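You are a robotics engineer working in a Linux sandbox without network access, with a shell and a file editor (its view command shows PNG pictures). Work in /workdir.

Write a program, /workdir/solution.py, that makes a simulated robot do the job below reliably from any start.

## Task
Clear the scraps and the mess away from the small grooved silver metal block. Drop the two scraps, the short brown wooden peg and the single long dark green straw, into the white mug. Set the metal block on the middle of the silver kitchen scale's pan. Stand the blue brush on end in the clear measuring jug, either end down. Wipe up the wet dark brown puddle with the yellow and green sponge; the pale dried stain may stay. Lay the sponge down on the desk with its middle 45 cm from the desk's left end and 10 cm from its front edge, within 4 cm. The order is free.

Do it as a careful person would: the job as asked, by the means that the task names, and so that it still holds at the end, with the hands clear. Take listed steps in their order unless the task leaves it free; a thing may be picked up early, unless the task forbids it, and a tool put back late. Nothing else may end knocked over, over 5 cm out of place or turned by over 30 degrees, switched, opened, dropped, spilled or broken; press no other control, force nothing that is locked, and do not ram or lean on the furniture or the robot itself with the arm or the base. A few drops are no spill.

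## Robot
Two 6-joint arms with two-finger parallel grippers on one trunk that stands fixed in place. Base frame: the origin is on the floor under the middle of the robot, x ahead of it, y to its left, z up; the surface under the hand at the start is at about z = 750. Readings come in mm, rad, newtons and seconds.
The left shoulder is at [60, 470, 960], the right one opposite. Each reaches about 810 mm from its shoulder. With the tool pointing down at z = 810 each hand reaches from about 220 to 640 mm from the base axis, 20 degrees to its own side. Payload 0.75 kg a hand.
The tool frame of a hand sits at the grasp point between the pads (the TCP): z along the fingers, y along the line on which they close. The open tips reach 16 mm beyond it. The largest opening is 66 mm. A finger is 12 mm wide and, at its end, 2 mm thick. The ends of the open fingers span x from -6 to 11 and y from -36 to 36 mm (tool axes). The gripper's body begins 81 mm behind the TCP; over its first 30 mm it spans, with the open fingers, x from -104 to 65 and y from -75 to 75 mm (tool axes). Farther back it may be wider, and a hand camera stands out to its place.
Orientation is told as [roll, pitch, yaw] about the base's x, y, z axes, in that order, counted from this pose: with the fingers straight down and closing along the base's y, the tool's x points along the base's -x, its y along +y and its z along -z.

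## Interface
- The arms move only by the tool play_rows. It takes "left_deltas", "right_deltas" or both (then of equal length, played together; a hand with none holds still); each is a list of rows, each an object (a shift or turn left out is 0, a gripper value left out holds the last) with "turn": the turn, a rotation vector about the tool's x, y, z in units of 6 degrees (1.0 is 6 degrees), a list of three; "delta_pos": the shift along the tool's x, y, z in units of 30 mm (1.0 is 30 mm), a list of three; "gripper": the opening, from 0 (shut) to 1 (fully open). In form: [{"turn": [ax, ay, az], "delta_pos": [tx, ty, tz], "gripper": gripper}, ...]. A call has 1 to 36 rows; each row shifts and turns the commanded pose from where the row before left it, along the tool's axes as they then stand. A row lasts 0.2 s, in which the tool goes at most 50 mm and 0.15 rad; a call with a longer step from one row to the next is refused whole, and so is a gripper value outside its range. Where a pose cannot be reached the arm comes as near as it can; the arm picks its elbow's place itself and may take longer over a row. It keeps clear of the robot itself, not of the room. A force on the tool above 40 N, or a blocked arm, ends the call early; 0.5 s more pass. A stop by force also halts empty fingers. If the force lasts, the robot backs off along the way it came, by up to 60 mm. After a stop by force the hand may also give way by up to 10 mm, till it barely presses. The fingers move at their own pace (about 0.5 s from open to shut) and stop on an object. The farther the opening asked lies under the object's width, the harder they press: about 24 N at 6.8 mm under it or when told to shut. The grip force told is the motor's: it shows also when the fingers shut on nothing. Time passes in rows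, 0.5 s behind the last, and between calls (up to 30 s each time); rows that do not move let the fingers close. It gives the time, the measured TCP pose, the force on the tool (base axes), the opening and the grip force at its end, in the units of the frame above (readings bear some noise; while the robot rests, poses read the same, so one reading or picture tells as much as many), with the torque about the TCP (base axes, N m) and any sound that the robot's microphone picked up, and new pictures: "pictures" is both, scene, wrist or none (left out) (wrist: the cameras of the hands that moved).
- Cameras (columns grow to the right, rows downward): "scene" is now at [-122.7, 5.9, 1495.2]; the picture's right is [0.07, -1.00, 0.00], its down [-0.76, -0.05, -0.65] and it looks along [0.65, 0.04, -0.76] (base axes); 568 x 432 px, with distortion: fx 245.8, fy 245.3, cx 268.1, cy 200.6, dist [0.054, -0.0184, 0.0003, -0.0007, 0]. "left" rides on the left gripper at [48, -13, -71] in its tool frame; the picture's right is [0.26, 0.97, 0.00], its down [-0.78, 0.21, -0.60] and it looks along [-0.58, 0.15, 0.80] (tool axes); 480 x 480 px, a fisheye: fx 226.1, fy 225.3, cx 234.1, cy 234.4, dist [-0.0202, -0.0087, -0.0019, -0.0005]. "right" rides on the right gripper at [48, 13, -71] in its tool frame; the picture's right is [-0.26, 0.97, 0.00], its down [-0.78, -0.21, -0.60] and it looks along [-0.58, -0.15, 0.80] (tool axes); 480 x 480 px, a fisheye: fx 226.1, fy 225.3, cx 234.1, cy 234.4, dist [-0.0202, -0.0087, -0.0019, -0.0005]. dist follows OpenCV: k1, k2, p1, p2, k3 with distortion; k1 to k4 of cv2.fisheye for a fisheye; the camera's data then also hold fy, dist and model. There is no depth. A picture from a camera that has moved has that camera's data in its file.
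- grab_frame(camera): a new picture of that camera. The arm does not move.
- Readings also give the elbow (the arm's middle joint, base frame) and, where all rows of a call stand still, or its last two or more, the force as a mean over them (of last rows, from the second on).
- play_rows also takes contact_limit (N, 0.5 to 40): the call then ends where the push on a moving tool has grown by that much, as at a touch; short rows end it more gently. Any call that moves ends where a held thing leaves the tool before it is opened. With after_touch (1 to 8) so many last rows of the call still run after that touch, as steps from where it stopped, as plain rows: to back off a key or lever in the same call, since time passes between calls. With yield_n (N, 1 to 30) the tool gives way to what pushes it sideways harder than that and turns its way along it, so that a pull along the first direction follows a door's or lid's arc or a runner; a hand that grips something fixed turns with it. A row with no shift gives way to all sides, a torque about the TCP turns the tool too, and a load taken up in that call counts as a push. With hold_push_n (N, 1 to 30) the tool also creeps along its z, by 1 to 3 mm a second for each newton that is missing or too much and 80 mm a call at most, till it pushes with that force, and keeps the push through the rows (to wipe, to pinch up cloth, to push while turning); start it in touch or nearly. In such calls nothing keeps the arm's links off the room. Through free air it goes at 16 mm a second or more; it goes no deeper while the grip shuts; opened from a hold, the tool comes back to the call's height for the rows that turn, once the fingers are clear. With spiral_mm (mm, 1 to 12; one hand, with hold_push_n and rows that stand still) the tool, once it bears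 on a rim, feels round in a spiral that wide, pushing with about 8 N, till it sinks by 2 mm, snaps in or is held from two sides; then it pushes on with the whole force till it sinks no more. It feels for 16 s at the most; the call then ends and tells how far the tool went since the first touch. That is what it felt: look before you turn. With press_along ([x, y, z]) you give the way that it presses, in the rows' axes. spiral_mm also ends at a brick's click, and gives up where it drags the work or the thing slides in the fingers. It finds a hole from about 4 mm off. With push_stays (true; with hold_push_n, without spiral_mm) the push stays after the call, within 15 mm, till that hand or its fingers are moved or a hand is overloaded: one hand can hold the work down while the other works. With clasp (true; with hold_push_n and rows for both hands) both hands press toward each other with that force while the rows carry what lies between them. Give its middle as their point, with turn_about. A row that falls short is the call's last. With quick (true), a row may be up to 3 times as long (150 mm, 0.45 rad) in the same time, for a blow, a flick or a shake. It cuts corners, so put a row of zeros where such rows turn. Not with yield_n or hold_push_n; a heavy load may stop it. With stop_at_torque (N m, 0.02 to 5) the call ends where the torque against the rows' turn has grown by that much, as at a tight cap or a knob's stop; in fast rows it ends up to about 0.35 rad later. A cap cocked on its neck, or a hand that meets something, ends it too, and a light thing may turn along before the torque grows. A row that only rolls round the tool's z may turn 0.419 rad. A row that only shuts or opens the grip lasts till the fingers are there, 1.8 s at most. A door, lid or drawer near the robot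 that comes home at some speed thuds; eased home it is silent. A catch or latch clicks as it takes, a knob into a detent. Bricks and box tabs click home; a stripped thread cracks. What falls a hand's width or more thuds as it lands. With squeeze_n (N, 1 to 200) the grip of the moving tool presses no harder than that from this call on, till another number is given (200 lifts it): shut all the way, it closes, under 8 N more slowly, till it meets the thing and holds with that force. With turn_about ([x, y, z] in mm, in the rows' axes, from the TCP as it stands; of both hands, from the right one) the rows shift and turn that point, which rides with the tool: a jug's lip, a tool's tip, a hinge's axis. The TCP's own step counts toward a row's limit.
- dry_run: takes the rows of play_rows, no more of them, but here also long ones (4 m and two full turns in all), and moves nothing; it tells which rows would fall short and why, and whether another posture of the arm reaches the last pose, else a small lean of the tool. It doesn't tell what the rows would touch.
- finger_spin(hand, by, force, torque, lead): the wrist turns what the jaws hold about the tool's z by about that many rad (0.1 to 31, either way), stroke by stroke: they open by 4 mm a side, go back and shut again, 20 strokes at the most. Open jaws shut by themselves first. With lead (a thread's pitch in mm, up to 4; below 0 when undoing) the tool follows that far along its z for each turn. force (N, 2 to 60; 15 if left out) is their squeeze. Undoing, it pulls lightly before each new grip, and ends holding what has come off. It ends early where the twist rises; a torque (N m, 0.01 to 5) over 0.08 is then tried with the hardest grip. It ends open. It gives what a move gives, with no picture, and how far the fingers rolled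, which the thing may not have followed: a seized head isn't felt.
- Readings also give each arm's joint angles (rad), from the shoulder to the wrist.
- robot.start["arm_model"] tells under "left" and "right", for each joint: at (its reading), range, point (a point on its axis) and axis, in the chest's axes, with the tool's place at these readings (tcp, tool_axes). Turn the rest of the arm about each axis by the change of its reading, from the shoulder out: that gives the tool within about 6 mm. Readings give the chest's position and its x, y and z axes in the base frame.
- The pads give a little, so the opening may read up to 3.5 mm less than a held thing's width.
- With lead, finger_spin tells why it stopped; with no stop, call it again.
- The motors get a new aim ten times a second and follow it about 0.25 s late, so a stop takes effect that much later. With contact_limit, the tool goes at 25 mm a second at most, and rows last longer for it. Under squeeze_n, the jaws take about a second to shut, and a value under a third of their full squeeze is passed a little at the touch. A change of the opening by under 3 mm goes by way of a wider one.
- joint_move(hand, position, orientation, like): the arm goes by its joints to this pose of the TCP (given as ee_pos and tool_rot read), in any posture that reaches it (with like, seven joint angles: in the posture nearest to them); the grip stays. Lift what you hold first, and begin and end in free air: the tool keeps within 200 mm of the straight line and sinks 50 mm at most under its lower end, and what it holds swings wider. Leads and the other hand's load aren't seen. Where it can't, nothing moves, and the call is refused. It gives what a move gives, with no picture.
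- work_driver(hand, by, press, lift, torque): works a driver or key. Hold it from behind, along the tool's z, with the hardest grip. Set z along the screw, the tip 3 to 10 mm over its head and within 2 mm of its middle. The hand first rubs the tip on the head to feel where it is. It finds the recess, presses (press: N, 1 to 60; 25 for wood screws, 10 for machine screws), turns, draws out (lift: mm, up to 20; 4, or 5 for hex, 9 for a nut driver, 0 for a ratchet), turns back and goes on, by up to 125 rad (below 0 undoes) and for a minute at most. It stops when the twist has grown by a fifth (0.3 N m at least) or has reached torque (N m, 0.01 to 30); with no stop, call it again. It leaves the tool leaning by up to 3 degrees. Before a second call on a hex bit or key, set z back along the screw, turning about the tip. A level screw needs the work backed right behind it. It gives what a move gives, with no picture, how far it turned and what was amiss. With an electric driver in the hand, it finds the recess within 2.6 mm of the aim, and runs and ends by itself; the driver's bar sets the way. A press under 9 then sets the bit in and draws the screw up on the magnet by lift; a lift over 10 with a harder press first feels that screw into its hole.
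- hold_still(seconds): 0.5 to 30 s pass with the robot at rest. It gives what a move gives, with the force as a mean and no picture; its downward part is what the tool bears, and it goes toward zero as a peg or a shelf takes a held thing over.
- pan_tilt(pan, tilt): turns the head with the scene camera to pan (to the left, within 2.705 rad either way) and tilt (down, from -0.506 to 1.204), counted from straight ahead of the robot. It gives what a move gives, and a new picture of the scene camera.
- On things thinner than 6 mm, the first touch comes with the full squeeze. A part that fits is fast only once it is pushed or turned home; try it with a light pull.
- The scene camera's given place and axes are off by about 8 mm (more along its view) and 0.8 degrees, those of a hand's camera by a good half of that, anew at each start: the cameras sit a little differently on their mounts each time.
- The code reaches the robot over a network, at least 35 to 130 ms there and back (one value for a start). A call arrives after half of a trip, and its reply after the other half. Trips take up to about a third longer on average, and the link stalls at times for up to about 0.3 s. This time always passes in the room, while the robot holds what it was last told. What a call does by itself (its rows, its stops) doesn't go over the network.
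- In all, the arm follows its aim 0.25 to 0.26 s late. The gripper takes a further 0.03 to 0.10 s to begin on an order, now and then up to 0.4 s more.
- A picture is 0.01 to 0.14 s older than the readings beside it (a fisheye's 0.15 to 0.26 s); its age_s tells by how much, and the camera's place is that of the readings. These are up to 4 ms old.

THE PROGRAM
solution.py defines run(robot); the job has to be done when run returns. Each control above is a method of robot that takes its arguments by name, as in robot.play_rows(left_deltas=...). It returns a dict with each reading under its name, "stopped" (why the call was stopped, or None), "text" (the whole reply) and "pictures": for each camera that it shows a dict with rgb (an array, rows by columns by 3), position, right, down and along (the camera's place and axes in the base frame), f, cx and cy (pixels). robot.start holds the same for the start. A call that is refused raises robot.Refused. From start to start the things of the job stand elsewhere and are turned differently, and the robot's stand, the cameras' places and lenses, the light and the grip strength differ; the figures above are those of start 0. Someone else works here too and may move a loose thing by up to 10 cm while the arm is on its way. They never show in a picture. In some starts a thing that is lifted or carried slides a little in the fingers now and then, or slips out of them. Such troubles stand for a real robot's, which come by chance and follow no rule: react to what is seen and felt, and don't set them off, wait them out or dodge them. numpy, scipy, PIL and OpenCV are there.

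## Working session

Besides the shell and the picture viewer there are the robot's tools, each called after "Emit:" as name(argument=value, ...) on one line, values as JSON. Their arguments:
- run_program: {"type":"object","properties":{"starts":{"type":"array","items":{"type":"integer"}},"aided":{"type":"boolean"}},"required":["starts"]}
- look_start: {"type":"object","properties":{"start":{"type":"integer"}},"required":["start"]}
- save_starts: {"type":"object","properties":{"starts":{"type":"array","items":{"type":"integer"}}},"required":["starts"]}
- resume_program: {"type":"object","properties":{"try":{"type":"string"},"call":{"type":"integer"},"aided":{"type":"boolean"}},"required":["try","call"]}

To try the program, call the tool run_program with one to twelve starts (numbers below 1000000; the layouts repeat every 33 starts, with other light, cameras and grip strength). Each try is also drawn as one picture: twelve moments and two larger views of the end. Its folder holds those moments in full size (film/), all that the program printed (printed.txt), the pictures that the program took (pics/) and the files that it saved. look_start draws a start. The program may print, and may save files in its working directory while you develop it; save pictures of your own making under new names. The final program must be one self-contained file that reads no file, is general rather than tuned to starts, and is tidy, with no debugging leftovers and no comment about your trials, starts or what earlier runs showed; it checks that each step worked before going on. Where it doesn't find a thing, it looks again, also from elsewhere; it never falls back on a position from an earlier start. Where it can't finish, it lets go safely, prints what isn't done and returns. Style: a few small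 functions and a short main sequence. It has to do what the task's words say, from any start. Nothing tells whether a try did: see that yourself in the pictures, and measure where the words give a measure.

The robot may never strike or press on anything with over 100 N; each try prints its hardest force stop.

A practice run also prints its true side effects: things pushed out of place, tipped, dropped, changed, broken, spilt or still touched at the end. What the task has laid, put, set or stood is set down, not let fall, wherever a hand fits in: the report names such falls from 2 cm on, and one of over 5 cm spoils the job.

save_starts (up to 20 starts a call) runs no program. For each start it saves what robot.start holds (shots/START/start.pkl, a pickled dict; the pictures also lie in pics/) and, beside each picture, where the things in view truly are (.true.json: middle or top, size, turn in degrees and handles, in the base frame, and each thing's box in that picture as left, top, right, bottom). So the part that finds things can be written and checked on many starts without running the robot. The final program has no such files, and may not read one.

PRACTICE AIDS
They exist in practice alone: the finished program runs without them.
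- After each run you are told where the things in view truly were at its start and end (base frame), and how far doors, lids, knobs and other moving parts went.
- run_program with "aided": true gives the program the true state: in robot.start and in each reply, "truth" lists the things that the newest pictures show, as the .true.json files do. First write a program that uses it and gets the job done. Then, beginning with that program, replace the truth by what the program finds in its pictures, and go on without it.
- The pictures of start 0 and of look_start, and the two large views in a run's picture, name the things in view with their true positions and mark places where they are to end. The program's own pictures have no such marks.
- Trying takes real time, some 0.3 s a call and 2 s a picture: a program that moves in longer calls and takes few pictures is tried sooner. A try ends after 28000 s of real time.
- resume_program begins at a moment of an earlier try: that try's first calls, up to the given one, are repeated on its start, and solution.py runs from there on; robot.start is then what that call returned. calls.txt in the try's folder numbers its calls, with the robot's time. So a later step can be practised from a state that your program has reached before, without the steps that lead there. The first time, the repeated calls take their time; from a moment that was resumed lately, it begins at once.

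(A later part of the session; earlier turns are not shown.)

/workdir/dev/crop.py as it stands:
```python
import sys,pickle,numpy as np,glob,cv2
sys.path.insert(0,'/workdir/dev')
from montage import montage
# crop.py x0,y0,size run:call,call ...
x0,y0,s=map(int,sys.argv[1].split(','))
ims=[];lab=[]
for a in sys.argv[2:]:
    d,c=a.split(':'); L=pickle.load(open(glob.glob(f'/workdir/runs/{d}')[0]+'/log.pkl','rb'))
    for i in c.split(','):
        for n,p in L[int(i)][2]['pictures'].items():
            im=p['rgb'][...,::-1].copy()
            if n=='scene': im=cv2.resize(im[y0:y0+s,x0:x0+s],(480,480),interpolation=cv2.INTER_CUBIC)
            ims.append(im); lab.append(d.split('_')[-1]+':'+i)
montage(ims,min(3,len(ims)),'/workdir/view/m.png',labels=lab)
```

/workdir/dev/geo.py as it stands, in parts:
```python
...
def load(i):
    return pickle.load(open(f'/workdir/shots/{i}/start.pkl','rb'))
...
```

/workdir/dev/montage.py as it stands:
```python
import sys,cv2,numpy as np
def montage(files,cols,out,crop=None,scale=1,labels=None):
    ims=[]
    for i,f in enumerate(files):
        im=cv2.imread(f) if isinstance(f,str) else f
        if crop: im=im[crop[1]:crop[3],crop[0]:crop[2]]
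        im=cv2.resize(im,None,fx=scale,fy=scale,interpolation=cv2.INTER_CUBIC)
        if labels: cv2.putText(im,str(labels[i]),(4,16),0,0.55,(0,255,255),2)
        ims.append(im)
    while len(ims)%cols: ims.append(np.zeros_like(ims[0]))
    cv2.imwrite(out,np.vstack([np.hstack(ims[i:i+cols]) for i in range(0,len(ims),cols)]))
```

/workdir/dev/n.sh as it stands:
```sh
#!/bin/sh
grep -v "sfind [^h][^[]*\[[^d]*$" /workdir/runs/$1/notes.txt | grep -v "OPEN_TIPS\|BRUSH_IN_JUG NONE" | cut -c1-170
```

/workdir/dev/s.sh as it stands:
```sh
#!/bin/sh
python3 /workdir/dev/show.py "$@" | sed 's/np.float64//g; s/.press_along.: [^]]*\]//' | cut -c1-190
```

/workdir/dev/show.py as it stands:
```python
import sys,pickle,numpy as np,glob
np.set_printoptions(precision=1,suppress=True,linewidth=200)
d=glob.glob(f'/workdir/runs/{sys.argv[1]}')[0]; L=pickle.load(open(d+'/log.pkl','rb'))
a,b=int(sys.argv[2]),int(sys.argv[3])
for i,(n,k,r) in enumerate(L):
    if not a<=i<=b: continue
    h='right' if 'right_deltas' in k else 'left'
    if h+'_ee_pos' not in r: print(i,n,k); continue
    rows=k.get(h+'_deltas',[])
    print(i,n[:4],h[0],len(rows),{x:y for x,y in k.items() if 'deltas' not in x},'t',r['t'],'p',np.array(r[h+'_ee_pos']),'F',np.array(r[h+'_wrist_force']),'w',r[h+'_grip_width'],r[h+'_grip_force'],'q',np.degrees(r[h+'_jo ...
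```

View /workdir/view/m.png

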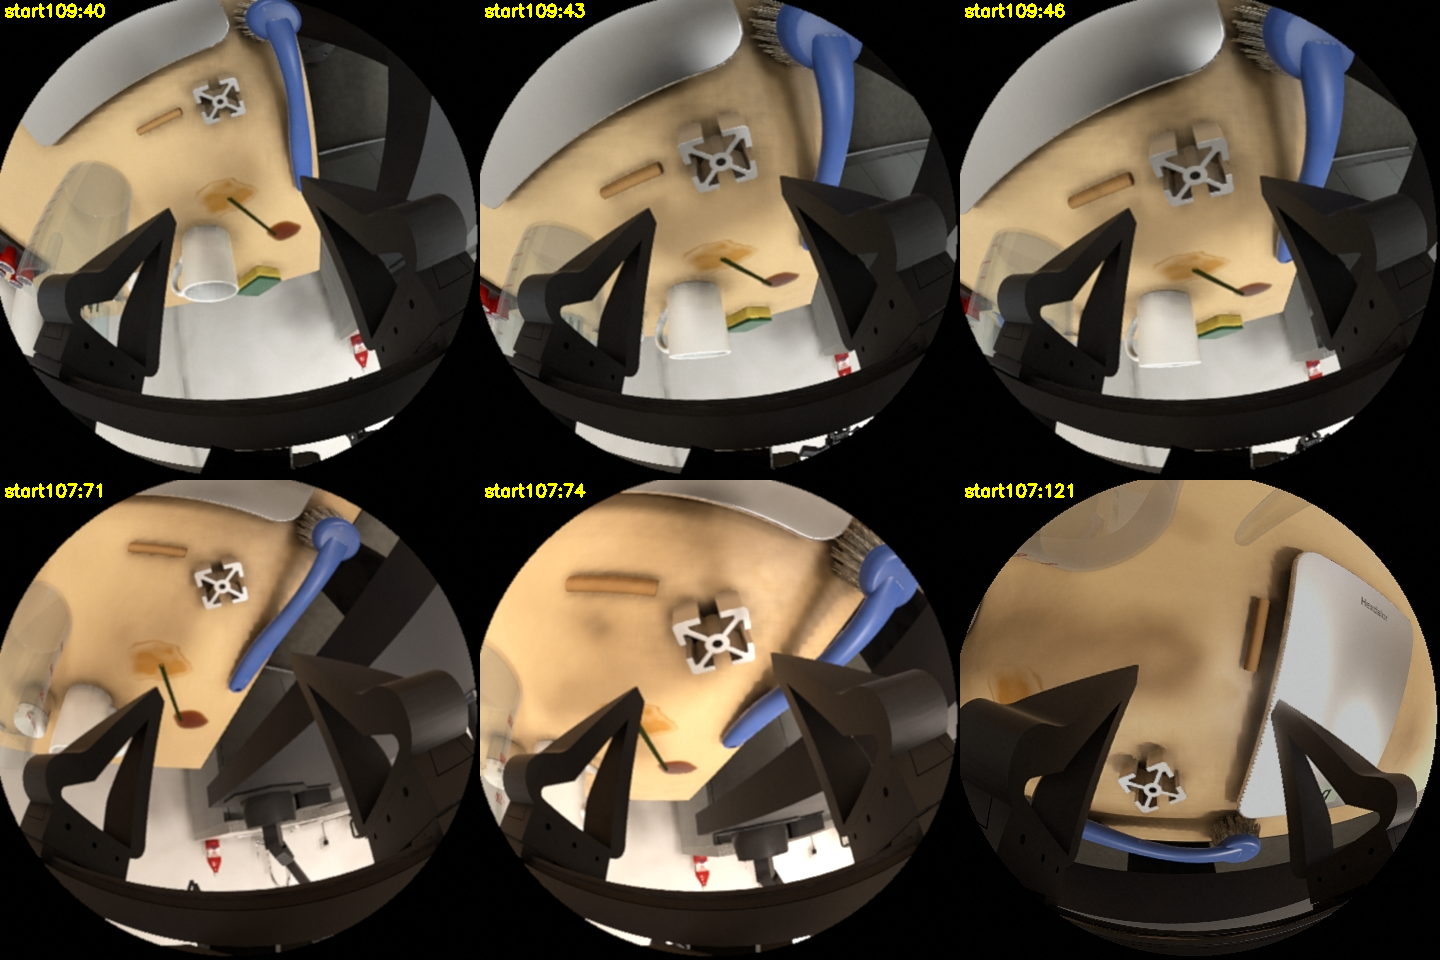

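```bash
cd /workdir; f() { dev/n.sh $1 | grep -v "BLOCK_ON_PAN\| wet [0-9]* \[\|plan right -inf" | awk -v a=$2 -v b=$3 '{ if (match($0,/#[0-9]+/)) n=substr($0,RSTART+1,RLENGTH-1)+0; if (n>=a && n<=b) print }' | uniq; }; declare -f f > dev/f.sh; echo 'f "$@"' >> dev/f.sh; echo 114; f 028_start114 135 200; echo 109; f 028_start109 150 200;  f 028_start109 312 352; echo 102; f 028_start102 50 72; f 028_start102 238 362
```

```text
114
#136 SURVEY t 246.2 ['block', 'brush', 'sponge', 'straw'] wet 213 block off [11.9  6.6  0. ]
   plan left 41.9 [378.9 193.  764.8 -69.7 -15.    0. ] room 28.42 [ 30.   0. -15.   0.]
   #141 wfind straw  [364.4 215.3 750. ] -71.87 0.87 d [-0.1 -2.3]
   #144 wfind straw  [366.9 214.3 750. ] -72.13 0.85 d [ 2.5 -1. ]
#149 touch left [378.8 180.4 766.7] load low 751.95
#151 PICKED straw left w 4.5 29.3 offset [  2.3 -13.7]
   #156 wfind MUG_FROM_ABOVE  [494.1 301.9 753.4] 0.0 0.5 d [ 3.2 -4.1]
   #159 wfind MUG_FROM_CLOSE  [493.4 301.8 753.1] 0.0 0.51 d [-0.7 -0.1]
   plan left 43.27 [493.7 300.2 893.6 -80.   67.    0. ] room 23.77 
#167 SURVEY t 303.1 ['block', 'brush', 'sponge', 'straw'] wet 225 block off [12.2  6.7  0. ]
   plan left 24.53 [626.5 414.9 766.   39.2   0.    0. ] room 32.2 [50.  0.  0.  0.]
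   #172 wfind straw NONE [494.5 322.  750. ] -40.6 0.23 d [-89.9 -49.7]
PRINT #172 the left hand's camera does not show the thing where it was
#175 SURVEY t 324.6 ['block', 'brush', 'sponge', 'straw'] wet 225 block off [11.9  6.4  0. ]
   plan left 24.47 [626.7 414.8 766.   39.1   0.    0. ] room 32.41 [50.  0.  0.  0.]
   #180 wfind straw NONE [693.4 387.7 750. ] -19.67 0.24 d [108.8  16. ]
PRINT #180 the left hand's camera does not show the thing where it was
#182 SURVEY t 343.7 ['block', 'brush', 'sponge', 'straw'] wet 225 block off [11.9  6.7  0. ]
   plan left 24.47 [626.7 414.8 766.   39.1   0.    0. ] room 32.32 [50.  0.  0.  0.]
   #187 wfind straw NONE [687.9 388.1 750. ] -20.2 0.23 d [103.4  16.4]
PRINT #187 the left hand's camera does not show the thing where it was
#189 SURVEY t 361.2 ['block', 'brush', 'sponge', 'straw'] wet 225 block off [11.9  6.7  0. ]
   plan left 13.01 [392.8 407.1 766.2  16.   10.    0. ] room 7.37 [  0.   0.  10. -28.]
   #194 wfind sponge  [390.7 419.9 751.3] 13.2 0.77 d [ 6.4 -3.3]
   #197 wfind sponge  [390.4 421.4 751.8] 13.8 0.72 d [-0.3  1.5]
109
#151 touch left [346.6 279.5 763.8] load low 750.48
#153 PICKED straw left w 4.4 32.8 offset [-5.  -2.3]
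   #158 wfind MUG_FROM_ABOVE  [456.7 231.5 750.4] 0.0 0.59 d [5.6 1.7]
   #161 wfind MUG_FROM_CLOSE  [455.  231.6 750.2] 0.0 0.58 d [-1.7  0.1]
   plan left 49.5 [456.1 225.3 915.1 -80.   57.    0. ] room 50.4 
#169 SURVEY t 337.1 ['block', 'brush', 'sponge', 'straw'] wet 214
   plan left 27.51 [587.7 321.2 765.3  37.  -10.    0. ] room 34.54 [ 50.   0. -10.   0.]
   #174 wfind straw NONE [471.7 271.7 750. ] -32.2 0.21 d [-69.   -8.4]
PRINT #174 the left hand's camera does not show the thing where it was
#177 SURVEY t 355.4 ['block', 'brush', 'sponge', 'straw'] wet 214
   plan left 27.55 [587.5 321.2 765.3  36.9 -10.    0. ] room 34.63 [ 50.   0. -10.   0.]
   #182 wfind straw NONE [472.2 271.8 750. ] -31.8 0.21 d [-68.3  -8.3]
PRINT #182 the left hand's camera does not show the thing where it was
#184 SURVEY t 372.6 ['block', 'brush', 'sponge', 'straw'] wet 214
   plan left 27.66 [587.1 321.  765.3  37.  -10.    0. ] room 34.06 [ 50.   0. -10.   0.]
   #189 wfind straw NONE [478.1 268.3 750. ] -32.2 0.21 d [-62.  -11.5]
PRINT #189 the left hand's camera does not show the thing where it was
#191 SURVEY t 390.2 ['block', 'brush', 'sponge', 'straw'] wet 214
   plan left 47.54 [433.1 412.4 765.7  41.   -5.    0. ] room 34.19 [  0.   0.  -5. -28.]
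   #196 wfind sponge  [417.8 424.8 753.4] 38.6 0.81 d [8.1 2.5]
   #199 wfind sponge  [416.  424.4 750.9] 38.6 0.81 d [-1.7 -0.5]
   #312 wfind sponge  [466.9 390.  744.5] -142.2 0.25 d [ 55.3 -21.5]
PRINT #312 the left hand's camera does not show the thing where it was
#314 SURVEY t 733.5 ['block', 'brush', 'straw'] wet 216
   plan left 26.31 [286.5 162.2 765.7  91.9  -5.    0. ] room 29.19 [-85. 180.  -5.   0.]
   #319 wfind BRUSH_HANDLE  [287.4  54.4 750. ] -93.32 0.91 d [  0.7 -11. ]
   #322 wfind BRUSH_HANDLE  [285.   52.4 750. ] -93.65 0.95 d [-2.4 -2. ]
#327 touch left [290.2 139.  764.4] load low 748.68
#332 PICKED brush left w 23.8 33.2 offset [ -5.2 -21.6]
   plan left 37.77 [558.4  31.  961.  -70.   72.4   0. ] room 23.48 
   #337 sfind jug  [542.1  76.1 750. ] 0.0 0.58 d [0.  0.3]
   #337 sfind hanging  [567.3  65.7 940.8] 0.0 0.67 d [29.4  3.1]
   #340 sfind jug  [543.5  76.6 750. ] 0.0 0.58 d [1.4 0.5]
   #340 sfind hanging  [564.4  76.8 924.1] 0.0 0.79 d [49.9  2. ]
   #343 sfind jug  [542.6  76.1 750. ] 0.0 0.55 d [-0.9 -0.5]
   #343 sfind hanging  [547.9  76.7 922.9] 0.0 0.76 d [55.1  1. ]
   #345 sfind jug  [528.2  76.3 750. ] 0.0 0.56 d [-14.4   0.2]
#349 touch left [501.9  28.8 955.5] load low 747.82
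102
   #50 wfind peg  [409.9 -19.4 750. ] 8.83 0.5 d [-0.7 -0.1]
#55 touch left [410.  -20.9 767.6] load low 751.41
#57 PICKED peg left w 7.8 21.6 offset [-13.3 -23.3]
#59 STOP stopped in row 2 (left hand): the force on the tool passed its limit at 40 N (the readings are from after the stop); the commanded pose is now the mea
PRINT #59 the left arm was stopped in row 2 (left hand): the force on the tool passed its limit at 40 N (the readings are from after the stop); the commanded pose is now 
#65 touch left [411.1 -22.7 767.7] load low 751.51
#69 SURVEY t 123.4 ['block', 'brush', 'peg', 'sponge', 'straw'] wet 197 block off [6.4 7.5 0. ]
   plan left 22.14 [411.2   1.  766.1   8.3  15.    0. ] room 17.46 [-8.  0. 15.  0.]
   plan right 25.92 [417.7   1.9 765.9   8.3  20.    0. ] room 15.57 [ 0.  0. 20.  0.]
   plan left 22.14 [411.2   1.  766.1   8.3  15.    0. ] room 17.46 [-8.  0. 15.  0.]
   #238 wfind sponge  [405.2 416.6 748.6] -167.8 0.26 d [ 5. 75.]
PRINT #238 the left hand's camera does not show the thing where it was
#241 SURVEY t 554.5 ['block', 'brush', 'straw'] wet 200 block off [6.1 7.9 0. ]
   plan left 30.18 [294.2 136.  764.8  90.7 -15.    0. ] room 73.34 [-85. 180. -15.   0.]
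   #246 wfind BRUSH_HANDLE  [291.2  11.  750. ] -87.25 0.91 d [  8.3 -10.3]
   #249 wfind BRUSH_HANDLE  [293.7   9.2 750. ] -86.67 0.97 d [ 2.5 -1.8]
#254 touch left [288.2 100.6 767.1] load low 752.29
#259 PICKED brush left w 24.1 21.9 offset [ -1.  -35.9]
   plan left 40.0 [629.4 100.6 971.2 -60.   75.4   0. ] room 29.48 
#260 STOP stopped in row 7 (left hand): the held thing left the tool; the commanded pose is now the measured one
PRINT #260 the left arm was stopped in row 7 (left hand): the held thing left the tool; the commanded pose is now the measured one
#263 SURVEY t 595.0 ['block', 'brush', 'straw'] wet 200 block off [7.  7.3 0. ]
   plan left 29.74 [286.9 136.6 764.8  91.7 -15.    0. ] room 80.04 [-85. 180. -15.   0.]
   plan right -5.52 [287.3 122.3 764.2 -88.3 -20.    0. ] room 47.46 [-85.   0. -20.   0.]
   plan left 29.74 [286.9 136.6 764.8  91.7 -15.    0. ] room 80.04 [-85. 180. -15.   0.]
   #268 wfind BRUSH_HANDLE  [285.6  13.4 750. ] -86.27 0.93 d [ 7.8 -8.5]
   #271 wfind BRUSH_HANDLE  [287.6  10.9 750. ] -86.27 0.98 d [ 2.  -2.5]
#276 touch left [283.2 102.5 765.4] load low 750.58
#282 PICKED brush left w 24.0 22.0 offset [ -1.3 -35.1]
   plan left 40.63 [628.  100.  971.6 -60.   75.4   0. ] room 29.88 
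#284 SHORT left  row 12 (row 12: joint 5 at its end (1 is at the shoulder); short by 8.0 mm and 0.052 rad)
   #288 sfind jug  [632.3 100.7 750. ] 0.0 0.47 d [4.7 0. ]
   #288 sfind hanging  [698.2  75.8 926.3] 0.0 0.39 d [81.2 -1.8]
   #291 sfind jug  [628.3 100.5 750. ] 0.0 0.49 d [-4.  -0.2]
   #291 sfind hanging  [597.3  91.2 924.6] 0.0 0.32 d [ 48. -11.]
   #294 sfind jug  [629.3 100.6 750. ] 0.0 0.52 d [1.  0.1]
   #294 sfind hanging  [614.7 112.5 923.2] 0.0 0.36 d [34.9  1.7]
   #297 sfind jug  [627.5 100.8 750. ] 0.0 0.43 d [-1.8  0.2]
   #297 sfind hanging  [681.2 113.4 926.1] 0.0 0.53 d [84.4 13.5]
   #300 sfind jug  [629.9 101.6 750. ] 0.0 0.45 d [2.4 0.8]
   #300 sfind hanging  [594.1  91.9 922.3] 0.0 0.58 d [50.4  5.4]
PRINT #300 the brush does not get over the jug
#306 touch left [282.6 107.5 769.3] load low 754.62
#310 SURVEY t 688.2 ['block', 'brush', 'straw'] wet 202 block off [6.6 7.8 0. ]
   plan left 30.14 [286.9 131.3 764.8  91.3 -15.    0. ] room 82.21 [-85. 180. -15.   0.]
   plan right 12.22 [287.1 121.6 765.9  91.3  20.    0. ] room 77.63 [-85. 180.  20.   0.]
   plan left 30.14 [286.9 131.3 764.8  91.3 -15.    0. ] room 82.21 [-85. 180. -15.   0.]
   #315 wfind BRUSH_HANDLE  [286.3   7.4 750. ] -85.92 0.91 d [ 8.6 -9.1]
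   #318 wfind BRUSH_HANDLE  [287.4   4.5 750. ] -86.5 0.98 d [ 1.1 -2.9]
#323 touch left [283.6  93.5 765.3] load low 750.54
#329 PICKED brush left w 24.0 22.2 offset [ -0.9 -36.3]
   plan left 37.6 [631.8 100.6 969.1 -60.   75.4   0. ] room 27.4 
#330 STOP stopped in row 8 (left hand): the held thing left the tool; the commanded pose is now the measured one
PRINT #330 the left arm was stopped in row 8 (left hand): the held thing left the tool; the commanded pose is now the measured one
#333 SURVEY t 730.2 ['block', 'brush', 'straw'] wet 202 block off [5.1 7.9 0. ]
   plan left 28.83 [278.  133.  764.8  92.7 -15.    0. ] room 89.84 [-85. 180. -15.   0.]
   plan right 12.54 [278.4 123.3 765.9  92.7  20.    0. ] room 80.28 [-85. 180.  20.   0.]
   plan left 28.83 [278.  133.  764.8  92.7 -15.    0. ] room 89.84 [-85. 180. -15.   0.]
   #338 wfind BRUSH_HANDLE  [278.6   9.1 750. ] -86.42 0.95 d [ 2.6 -3.2]
   #341 wfind BRUSH_HANDLE  [281.4   7.4 750. ] -85.83 0.98 d [ 2.8 -1.7]
#346 touch left [275.2  99.  765.3] load low 750.49
#352 PICKED brush left w 24.1 21.8 offset [ -0.2 -34.7]
   plan left 39.91 [630.7 100.6 971.5 -60.   75.4   0. ] room 29.73 
#354 STOP stopped in row 25 (left hand): the force on the tool passed its limit at 40 N (the readings are from after the stop); the commanded pose is now the me
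PRINT #354 the left arm was stopped in row 25 (left hand): the force on the tool passed its limit at 40 N (the readings are from after the stop); the commanded pose is no
#355 SHORT left  row 1 (row 1: joint 3 at its end (1 is at the shoulder); short by 23.0 mm and 0.087 rad)
#356 SHORT left  row 1 (row 1: joint 3 at its end (1 is at the shoulder); short by 26.0 mm and 0.087 rad)
#357 SHORT left  row 1 (row 1: joint 3 at its end (1 is at the shoulder); short by 23.0 mm and 0.087 rad)
PRINT #357 the left arm does not get to its aim
#358 SHORT left  row 1 (row 1: joint 3 at its end (1 is at the shoulder); short by 27.0 mm and 0.087 rad)
#359 SHORT left  row 1 (row 1: joint 3 at its end (1 is at the shoulder); short by 26.0 mm and 0.087 rad)
#360 SHORT left  row 1 (row 1: joint 3 at its end (1 is at the shoulder); short by 26.0 mm and 0.087 rad)
PRINT #360 the left arm does not get to its aim
#361 SHORT left  row 1 (row 1: joint 3 at its end (1 is at the shoulder); short by 27.0 mm and 0.087 rad)
#362 SHORT left  row 1 (row 1: joint 3 at its end (1 is at the shoulder); short by 26.0 mm and 0.087 rad)
```

```bash
cd /workdir; python dev/crop.py 260,70,160 028_start109:337,340,343,345 028_start102:288,291,294,297,300; dev/s.sh 028_start109 333 352; dev/s.sh 028_start102 283 300; python - <<'E'
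import pickle
for d,cs in(('028_start109',(337,340,343,345)),('028_start102',(288,291,294,297,300))):
    L=pickle.load(open(f'/workdir/runs/{d}/log.pkl','rb'))
    for c in cs: print(d,c,[{k:v for k,v in t.items() if k!='name'} for t in L[c][2]['truth'] if t['name'] in('dish brush','measuring jug')])
E
```

```text
333 play l 15 {} t 765.9 p [ 285.1  138.  1048.2] F [ 1.  -1.1 -8.8] w 23.8 32.9 q [ 55.   7.  84.   3.  87. 141.] 
334 play l 30 {} t 772.5 p [ 552.2   17.1 1171.4] F [-22.   12.4  -9.3] w 23.8 32.8 q [ 33.  33.  47.  52.  46. -55.] 
335 play l 1 {} t 773.3 p [ 546.8   19.5 1167.7] F [ 24.  -15.5   5.3] w 23.8 32.9 q [ 33.  32.  49.  52.  47. -54.] 
336 play l 4 {} t 774.6 p [ 552.2   16.4 1147.7] F [ 2.2 -1.7  5.4] w 23.8 33.5 q [ 33.  32.  53.  57.  43. -62.] 
337 pan_ l 0 {'pan': 0.3, 'tilt': 0.92} t 775.7 p [ 552.3   16.3 1146.9] F [ 2.2 -1.5  5.7] w 23.8 32.8 q [ 33.  32.  53.  57.  43. -62.] 
338 play l 2 {} t 776.9 p [ 521.4   33.4 1153.7] F [ 21.3 -12.5   3.9] w 23.8 32.6 q [ 33.  24.  64.  58.  42. -63.] 
339 play l 4 {} t 778.2 p [ 528.5   29.  1131.1] F [3.4 0.2 5.9] w 23.8 32.5 q [ 33.  25.  68.  65.  39. -72.] 
340 pan_ l 0 {'pan': 0.3, 'tilt': 0.92} t 779.3 p [ 528.6   28.8 1129.9] F [0.5 0.8 4.7] w 23.8 33.3 q [ 33.  25.  68.  65.  39. -72.] 
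341 play l 3 {} t 780.6 p [ 500.    34.4 1155.1] F [ 18.6 -12.5   1.9] w 23.8 33.5 q [ 34.  19.  71.  59.  39. -65.] 
342 play l 4 {} t 782.0 p [ 506.1   29.7 1129.9] F [ 1.7 -0.4  6. ] w 23.8 33.4 q [ 34.  21.  74.  67.  37. -76.] 
343 pan_ l 0 {'pan': 0.3, 'tilt': 0.92} t 783.0 p [ 506.1   29.6 1129.1] F [ 1.9 -0.7  4.9] w 23.8 33.4 q [ 34.  21.  74.  67.  37. -76.] 
344 play l 5 {} t 784.8 p [ 504.2   28.4 1073.5] F [ 2.8 -0.1  4.9] w 23.8 33.2 q [ 35.  23.  83.  81.  34. -93.] 
345 pan_ l 0 {'pan': 0.3, 'tilt': 0.92} t 785.8 p [ 504.2   28.5 1073.1] F [2.3 1.  4.4] w 23.8 32.6 q [ 35.  23.  83.  81.  34. -93.] 
346 play l 4 {} t 787.3 p [ 503.7   29.3 1019.9] F [2.9 1.2 4.9] w 23.8 33.0 q [  35.   26.   88.   95.   33. -109.] 
347 play l 3 {} t 788.4 p [501.8  30.5 983.1] F [ 2.8 -1.2  5.2] w 23.8 32.9 q [  35.   29.   91.  104.   34. -119.] 
348 play l 10 {'hold_push_n': 4, } t 791.0 p [501.6  29.3 955.9] F [-1.8  1.3  6.2] w 23.8 33.0 q [  35.   32.   92.  110.   35. -126.] 
349 play l 10 {'hold_push_n': 4, } t 793.6 p [501.9  28.8 955.5] F [-2.   1.7  8.4] w 23.8 32.7 q [  35.   32.   92.  111.   35. -127.] 
350 play l 3 {'squeeze_n': 200} t 795.0 p [500.5  28.5 947.4] F [ 2.6 -1.7  4.7] w 65.6 0.1 q [  35.   33.   92.  111.   35. -127.] 
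351 play l 11 {} t 797.8 p [463.5 124.7 962.9] F [14.2 -8.  -7.1] w 65.6 0.0 q [  26.   19.  112.  107.   43. -130.] 
352 play l 18 {} t 802.0 p [ 245.5  596.9 1066.4] F [-6.9 -5.2 -8.5] w 65.6 0.1 q [-35. -26. 114.   1.  92. -36.] 
283 play l 18 {} t 632.3 p [ 284.8  101.6 1113.9] F [ -5.7   8.3 -11.7] w 23.8 22.0 q [ 55.   7.  72.   8.  90. 149.] 
284 play l 30 {} t 635.4 p [ 392.   123.3 1146. ] F [-4.1  8.1 -3.9] w 23.8 22.3 q [ 54.  39.  14. -24. 125.  75.] 
285 play l 19 {} t 640.0 p [ 617.2   76.2 1165.8] F [-28.   10.4 -10.7] w 23.8 22.1 q [ 26.  34.  48.  55.  41. -57.] 
286 play l 1 {} t 640.8 p [ 610.1   80.2 1163.5] F [ 26.2 -13.4   5.3] w 23.8 21.6 q [ 26.  32.  51.  56.  41. -57.] 
287 play l 4 {} t 642.2 p [ 616.3   77.7 1143.9] F [ 5.6 -1.   6.6] w 23.8 22.2 q [ 26.  33.  55.  63.  38. -66.] 
288 pan_ l 0 {'pan': 0.3, 'tilt': 0.92} t 643.3 p [ 616.4   77.5 1143.1] F [ 3.8 -0.3  5.7] w 23.8 22.5 q [ 26.  33.  55.  63.  38. -67.] 
289 play l 4 {} t 644.9 p [ 542.   106.9 1168.9] F [20.7 -8.2  3.5] w 23.8 21.8 q [ 27.  15.  77.  65.  36. -70.] 
290 play l 4 {} t 646.3 p [ 548.1  102.8 1142.2] F [ 3.  -1.1  5.7] w 23.8 22.5 q [ 27.  17.  81.  76.  33. -83.] 
291 pan_ l 0 {'pan': 0.3, 'tilt': 0.92} t 647.4 p [ 547.8  102.8 1141.6] F [1.9 0.3 6.3] w 23.8 21.8 q [ 27.  17.  81.  76.  33. -83.] 
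292 play l 2 {} t 648.6 p [ 561.4  120.3 1182.9] F [-19.6   6.3  -8.3] w 23.8 22.5 q [ 24.  17.  72.  65.  39. -69.] 
293 play l 4 {} t 650.0 p [ 578.7  111.2 1140.8] F [ 3.9 -1.3  6. ] w 23.8 22.1 q [ 24.  21.  74.  73.  37. -80.] 
294 pan_ l 0 {'pan': 0.3, 'tilt': 0.92} t 651.1 p [ 579.   111.4 1139.2] F [-0.8  1.7  3.1] w 23.8 22.3 q [ 24.  22.  74.  73.  37. -80.] 
295 play l 2 {} t 652.2 p [ 580.6  110.8 1176.6] F [-14.7   6.7  -9.3] w 23.8 21.7 q [ 24.  22.  66.  62.  39. -66.] 
296 play l 4 {} t 653.6 p [ 596.    99.9 1143.7] F [ 3.6 -0.8  5.9] w 23.8 22.0 q [ 25.  26.  66.  69.  37. -74.] 
297 pan_ l 0 {'pan': 0.3, 'tilt': 0.92} t 654.7 p [ 595.9   99.4 1142.6] F [ 4.4 -0.5  5.9] w 23.8 21.7 q [ 25.  26.  67.  69.  37. -74.] 
298 play l 3 {} t 656.1 p [ 533.6   93.  1167.9] F [20.7 -9.1  4.2] w 23.8 22.2 q [ 29.  15.  78.  65.  34. -69.] 
299 play l 4 {} t 657.5 p [ 542.4   87.3 1139.9] F [ 3.3 -0.6  6.1] w 23.8 22.5 q [ 29.  17.  81.  76.  31. -82.] 
300 pan_ l 0 {'pan': 0.3, 'tilt': 0.92} t 658.6 p [ 542.4   87.2 1138.6] F [-0.1  0.7  4.1] w 23.8 21.9 q [ 29.  17.  81.  76.  31. -82.] 
028_start109 337 [{'centre': [543.0, 35.0, 1066.0], 'size': [250.0, 50.0, 39.0], 'yaw': 126.0, 'tilt': 78, 'foot_top_z': [939.0, 1194.0], 'handles': [[554.0, 18.0, 1128.0]]}, {'centre': [553.0, 68.0, 822.0], 'size': [173.0, 120.0, 145.0], 'yaw': 6.0, 'tilt': 0, 'foot_top_z': [750.0, 895.0], 'handles': [[632.0, 76.0, 830.0]]}]
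028_start109 340 [{'centre': [520.0, 47.0, 1050.0], 'size': [250.0, 50.0, 39.0], 'yaw': 127.0, 'tilt': 78, 'foot_top_z': [922.0, 1178.0], 'handles': [[531.0, 30.0, 1112.0]]}, {'centre': [553.0, 68.0, 822.0], 'size': [173.0, 120.0, 145.0], 'yaw': 6.0, 'tilt': 0, 'foot_top_z': [750.0, 895.0], 'handles': [[632.0, 76.0, 830.0]]}]
028_start109 343 [{'centre': [498.0, 47.0, 1049.0], 'size': [250.0, 50.0, 39.0], 'yaw': 126.0, 'tilt': 78, 'foot_top_z': [922.0, 1177.0], 'handles': [[508.0, 30.0, 1111.0]]}, {'centre': [553.0, 68.0, 822.0], 'size': [173.0, 120.0, 145.0], 'yaw': 6.0, 'tilt': 0, 'foot_top_z': [750.0, 895.0], 'handles': [[632.0, 76.0, 830.0]]}]
028_start109 345 [{'centre': [497.0, 45.0, 994.0], 'size': [250.0, 50.0, 39.0], 'yaw': 125.0, 'tilt': 79, 'foot_top_z': [866.0, 1122.0], 'handles': [[507.0, 28.0, 1056.0]]}, {'centre': [538.0, 71.0, 823.0], 'size': [173.0, 120.0, 145.0], 'yaw': 17.0, 'tilt': 0, 'foot_top_z': [750.0, 895.0], 'handles': [[614.0, 95.0, 830.0]]}]
028_start102 288 [{'centre': [631.0, 62.0, 1049.0], 'size': [250.0, 50.0, 39.0], 'yaw': -45.0, 'tilt': 104, 'foot_top_z': [922.0, 1176.0], 'handles': [[623.0, 68.0, 1113.0]]}, {'centre': [603.0, 72.0, 822.0], 'size': [173.0, 120.0, 145.0], 'yaw': -177.0, 'tilt': 0, 'foot_top_z': [750.0, 895.0], 'handles': [[523.0, 69.0, 830.0]]}]
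028_start102 291 [{'centre': [562.0, 88.0, 1046.0], 'size': [250.0, 50.0, 39.0], 'yaw': -45.0, 'tilt': 104, 'foot_top_z': [918.0, 1173.0], 'handles': [[554.0, 94.0, 1110.0]]}, {'centre': [603.0, 72.0, 822.0], 'size': [173.0, 120.0, 145.0], 'yaw': -177.0, 'tilt': 0, 'foot_top_z': [750.0, 895.0], 'handles': [[523.0, 69.0, 830.0]]}]
028_start102 294 [{'centre': [590.0, 101.0, 1038.0], 'size': [250.0, 50.0, 39.0], 'yaw': -40.0, 'tilt': 100, 'foot_top_z': [911.0, 1166.0], 'handles': [[585.0, 104.0, 1103.0]]}, {'centre': [603.0, 72.0, 822.0], 'size': [173.0, 120.0, 145.0], 'yaw': -177.0, 'tilt': 0, 'foot_top_z': [750.0, 895.0], 'handles': [[523.0, 69.0, 830.0]]}]
028_start102 297 [{'centre': [607.0, 89.0, 1042.0], 'size': [250.0, 50.0, 39.0], 'yaw': -40.0, 'tilt': 100, 'foot_top_z': [915.0, 1170.0], 'handles': [[602.0, 92.0, 1107.0]]}, {'centre': [603.0, 72.0, 822.0], 'size': [173.0, 120.0, 145.0], 'yaw': -177.0, 'tilt': 0, 'foot_top_z': [750.0, 895.0], 'handles': [[523.0, 69.0, 830.0]]}]
028_start102 300 [{'centre': [553.0, 77.0, 1038.0], 'size': [250.0, 50.0, 39.0], 'yaw': -40.0, 'tilt': 100, 'foot_top_z': [910.0, 1165.0], 'handles': [[548.0, 80.0, 1103.0]]}, {'centre': [603.0, 72.0, 822.0], 'size': [173.0, 120.0, 145.0], 'yaw': -177.0, 'tilt': 0, 'foot_top_z': [750.0, 895.0], 'handles': [[523.0, 69.0, 830.0]]}]
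```

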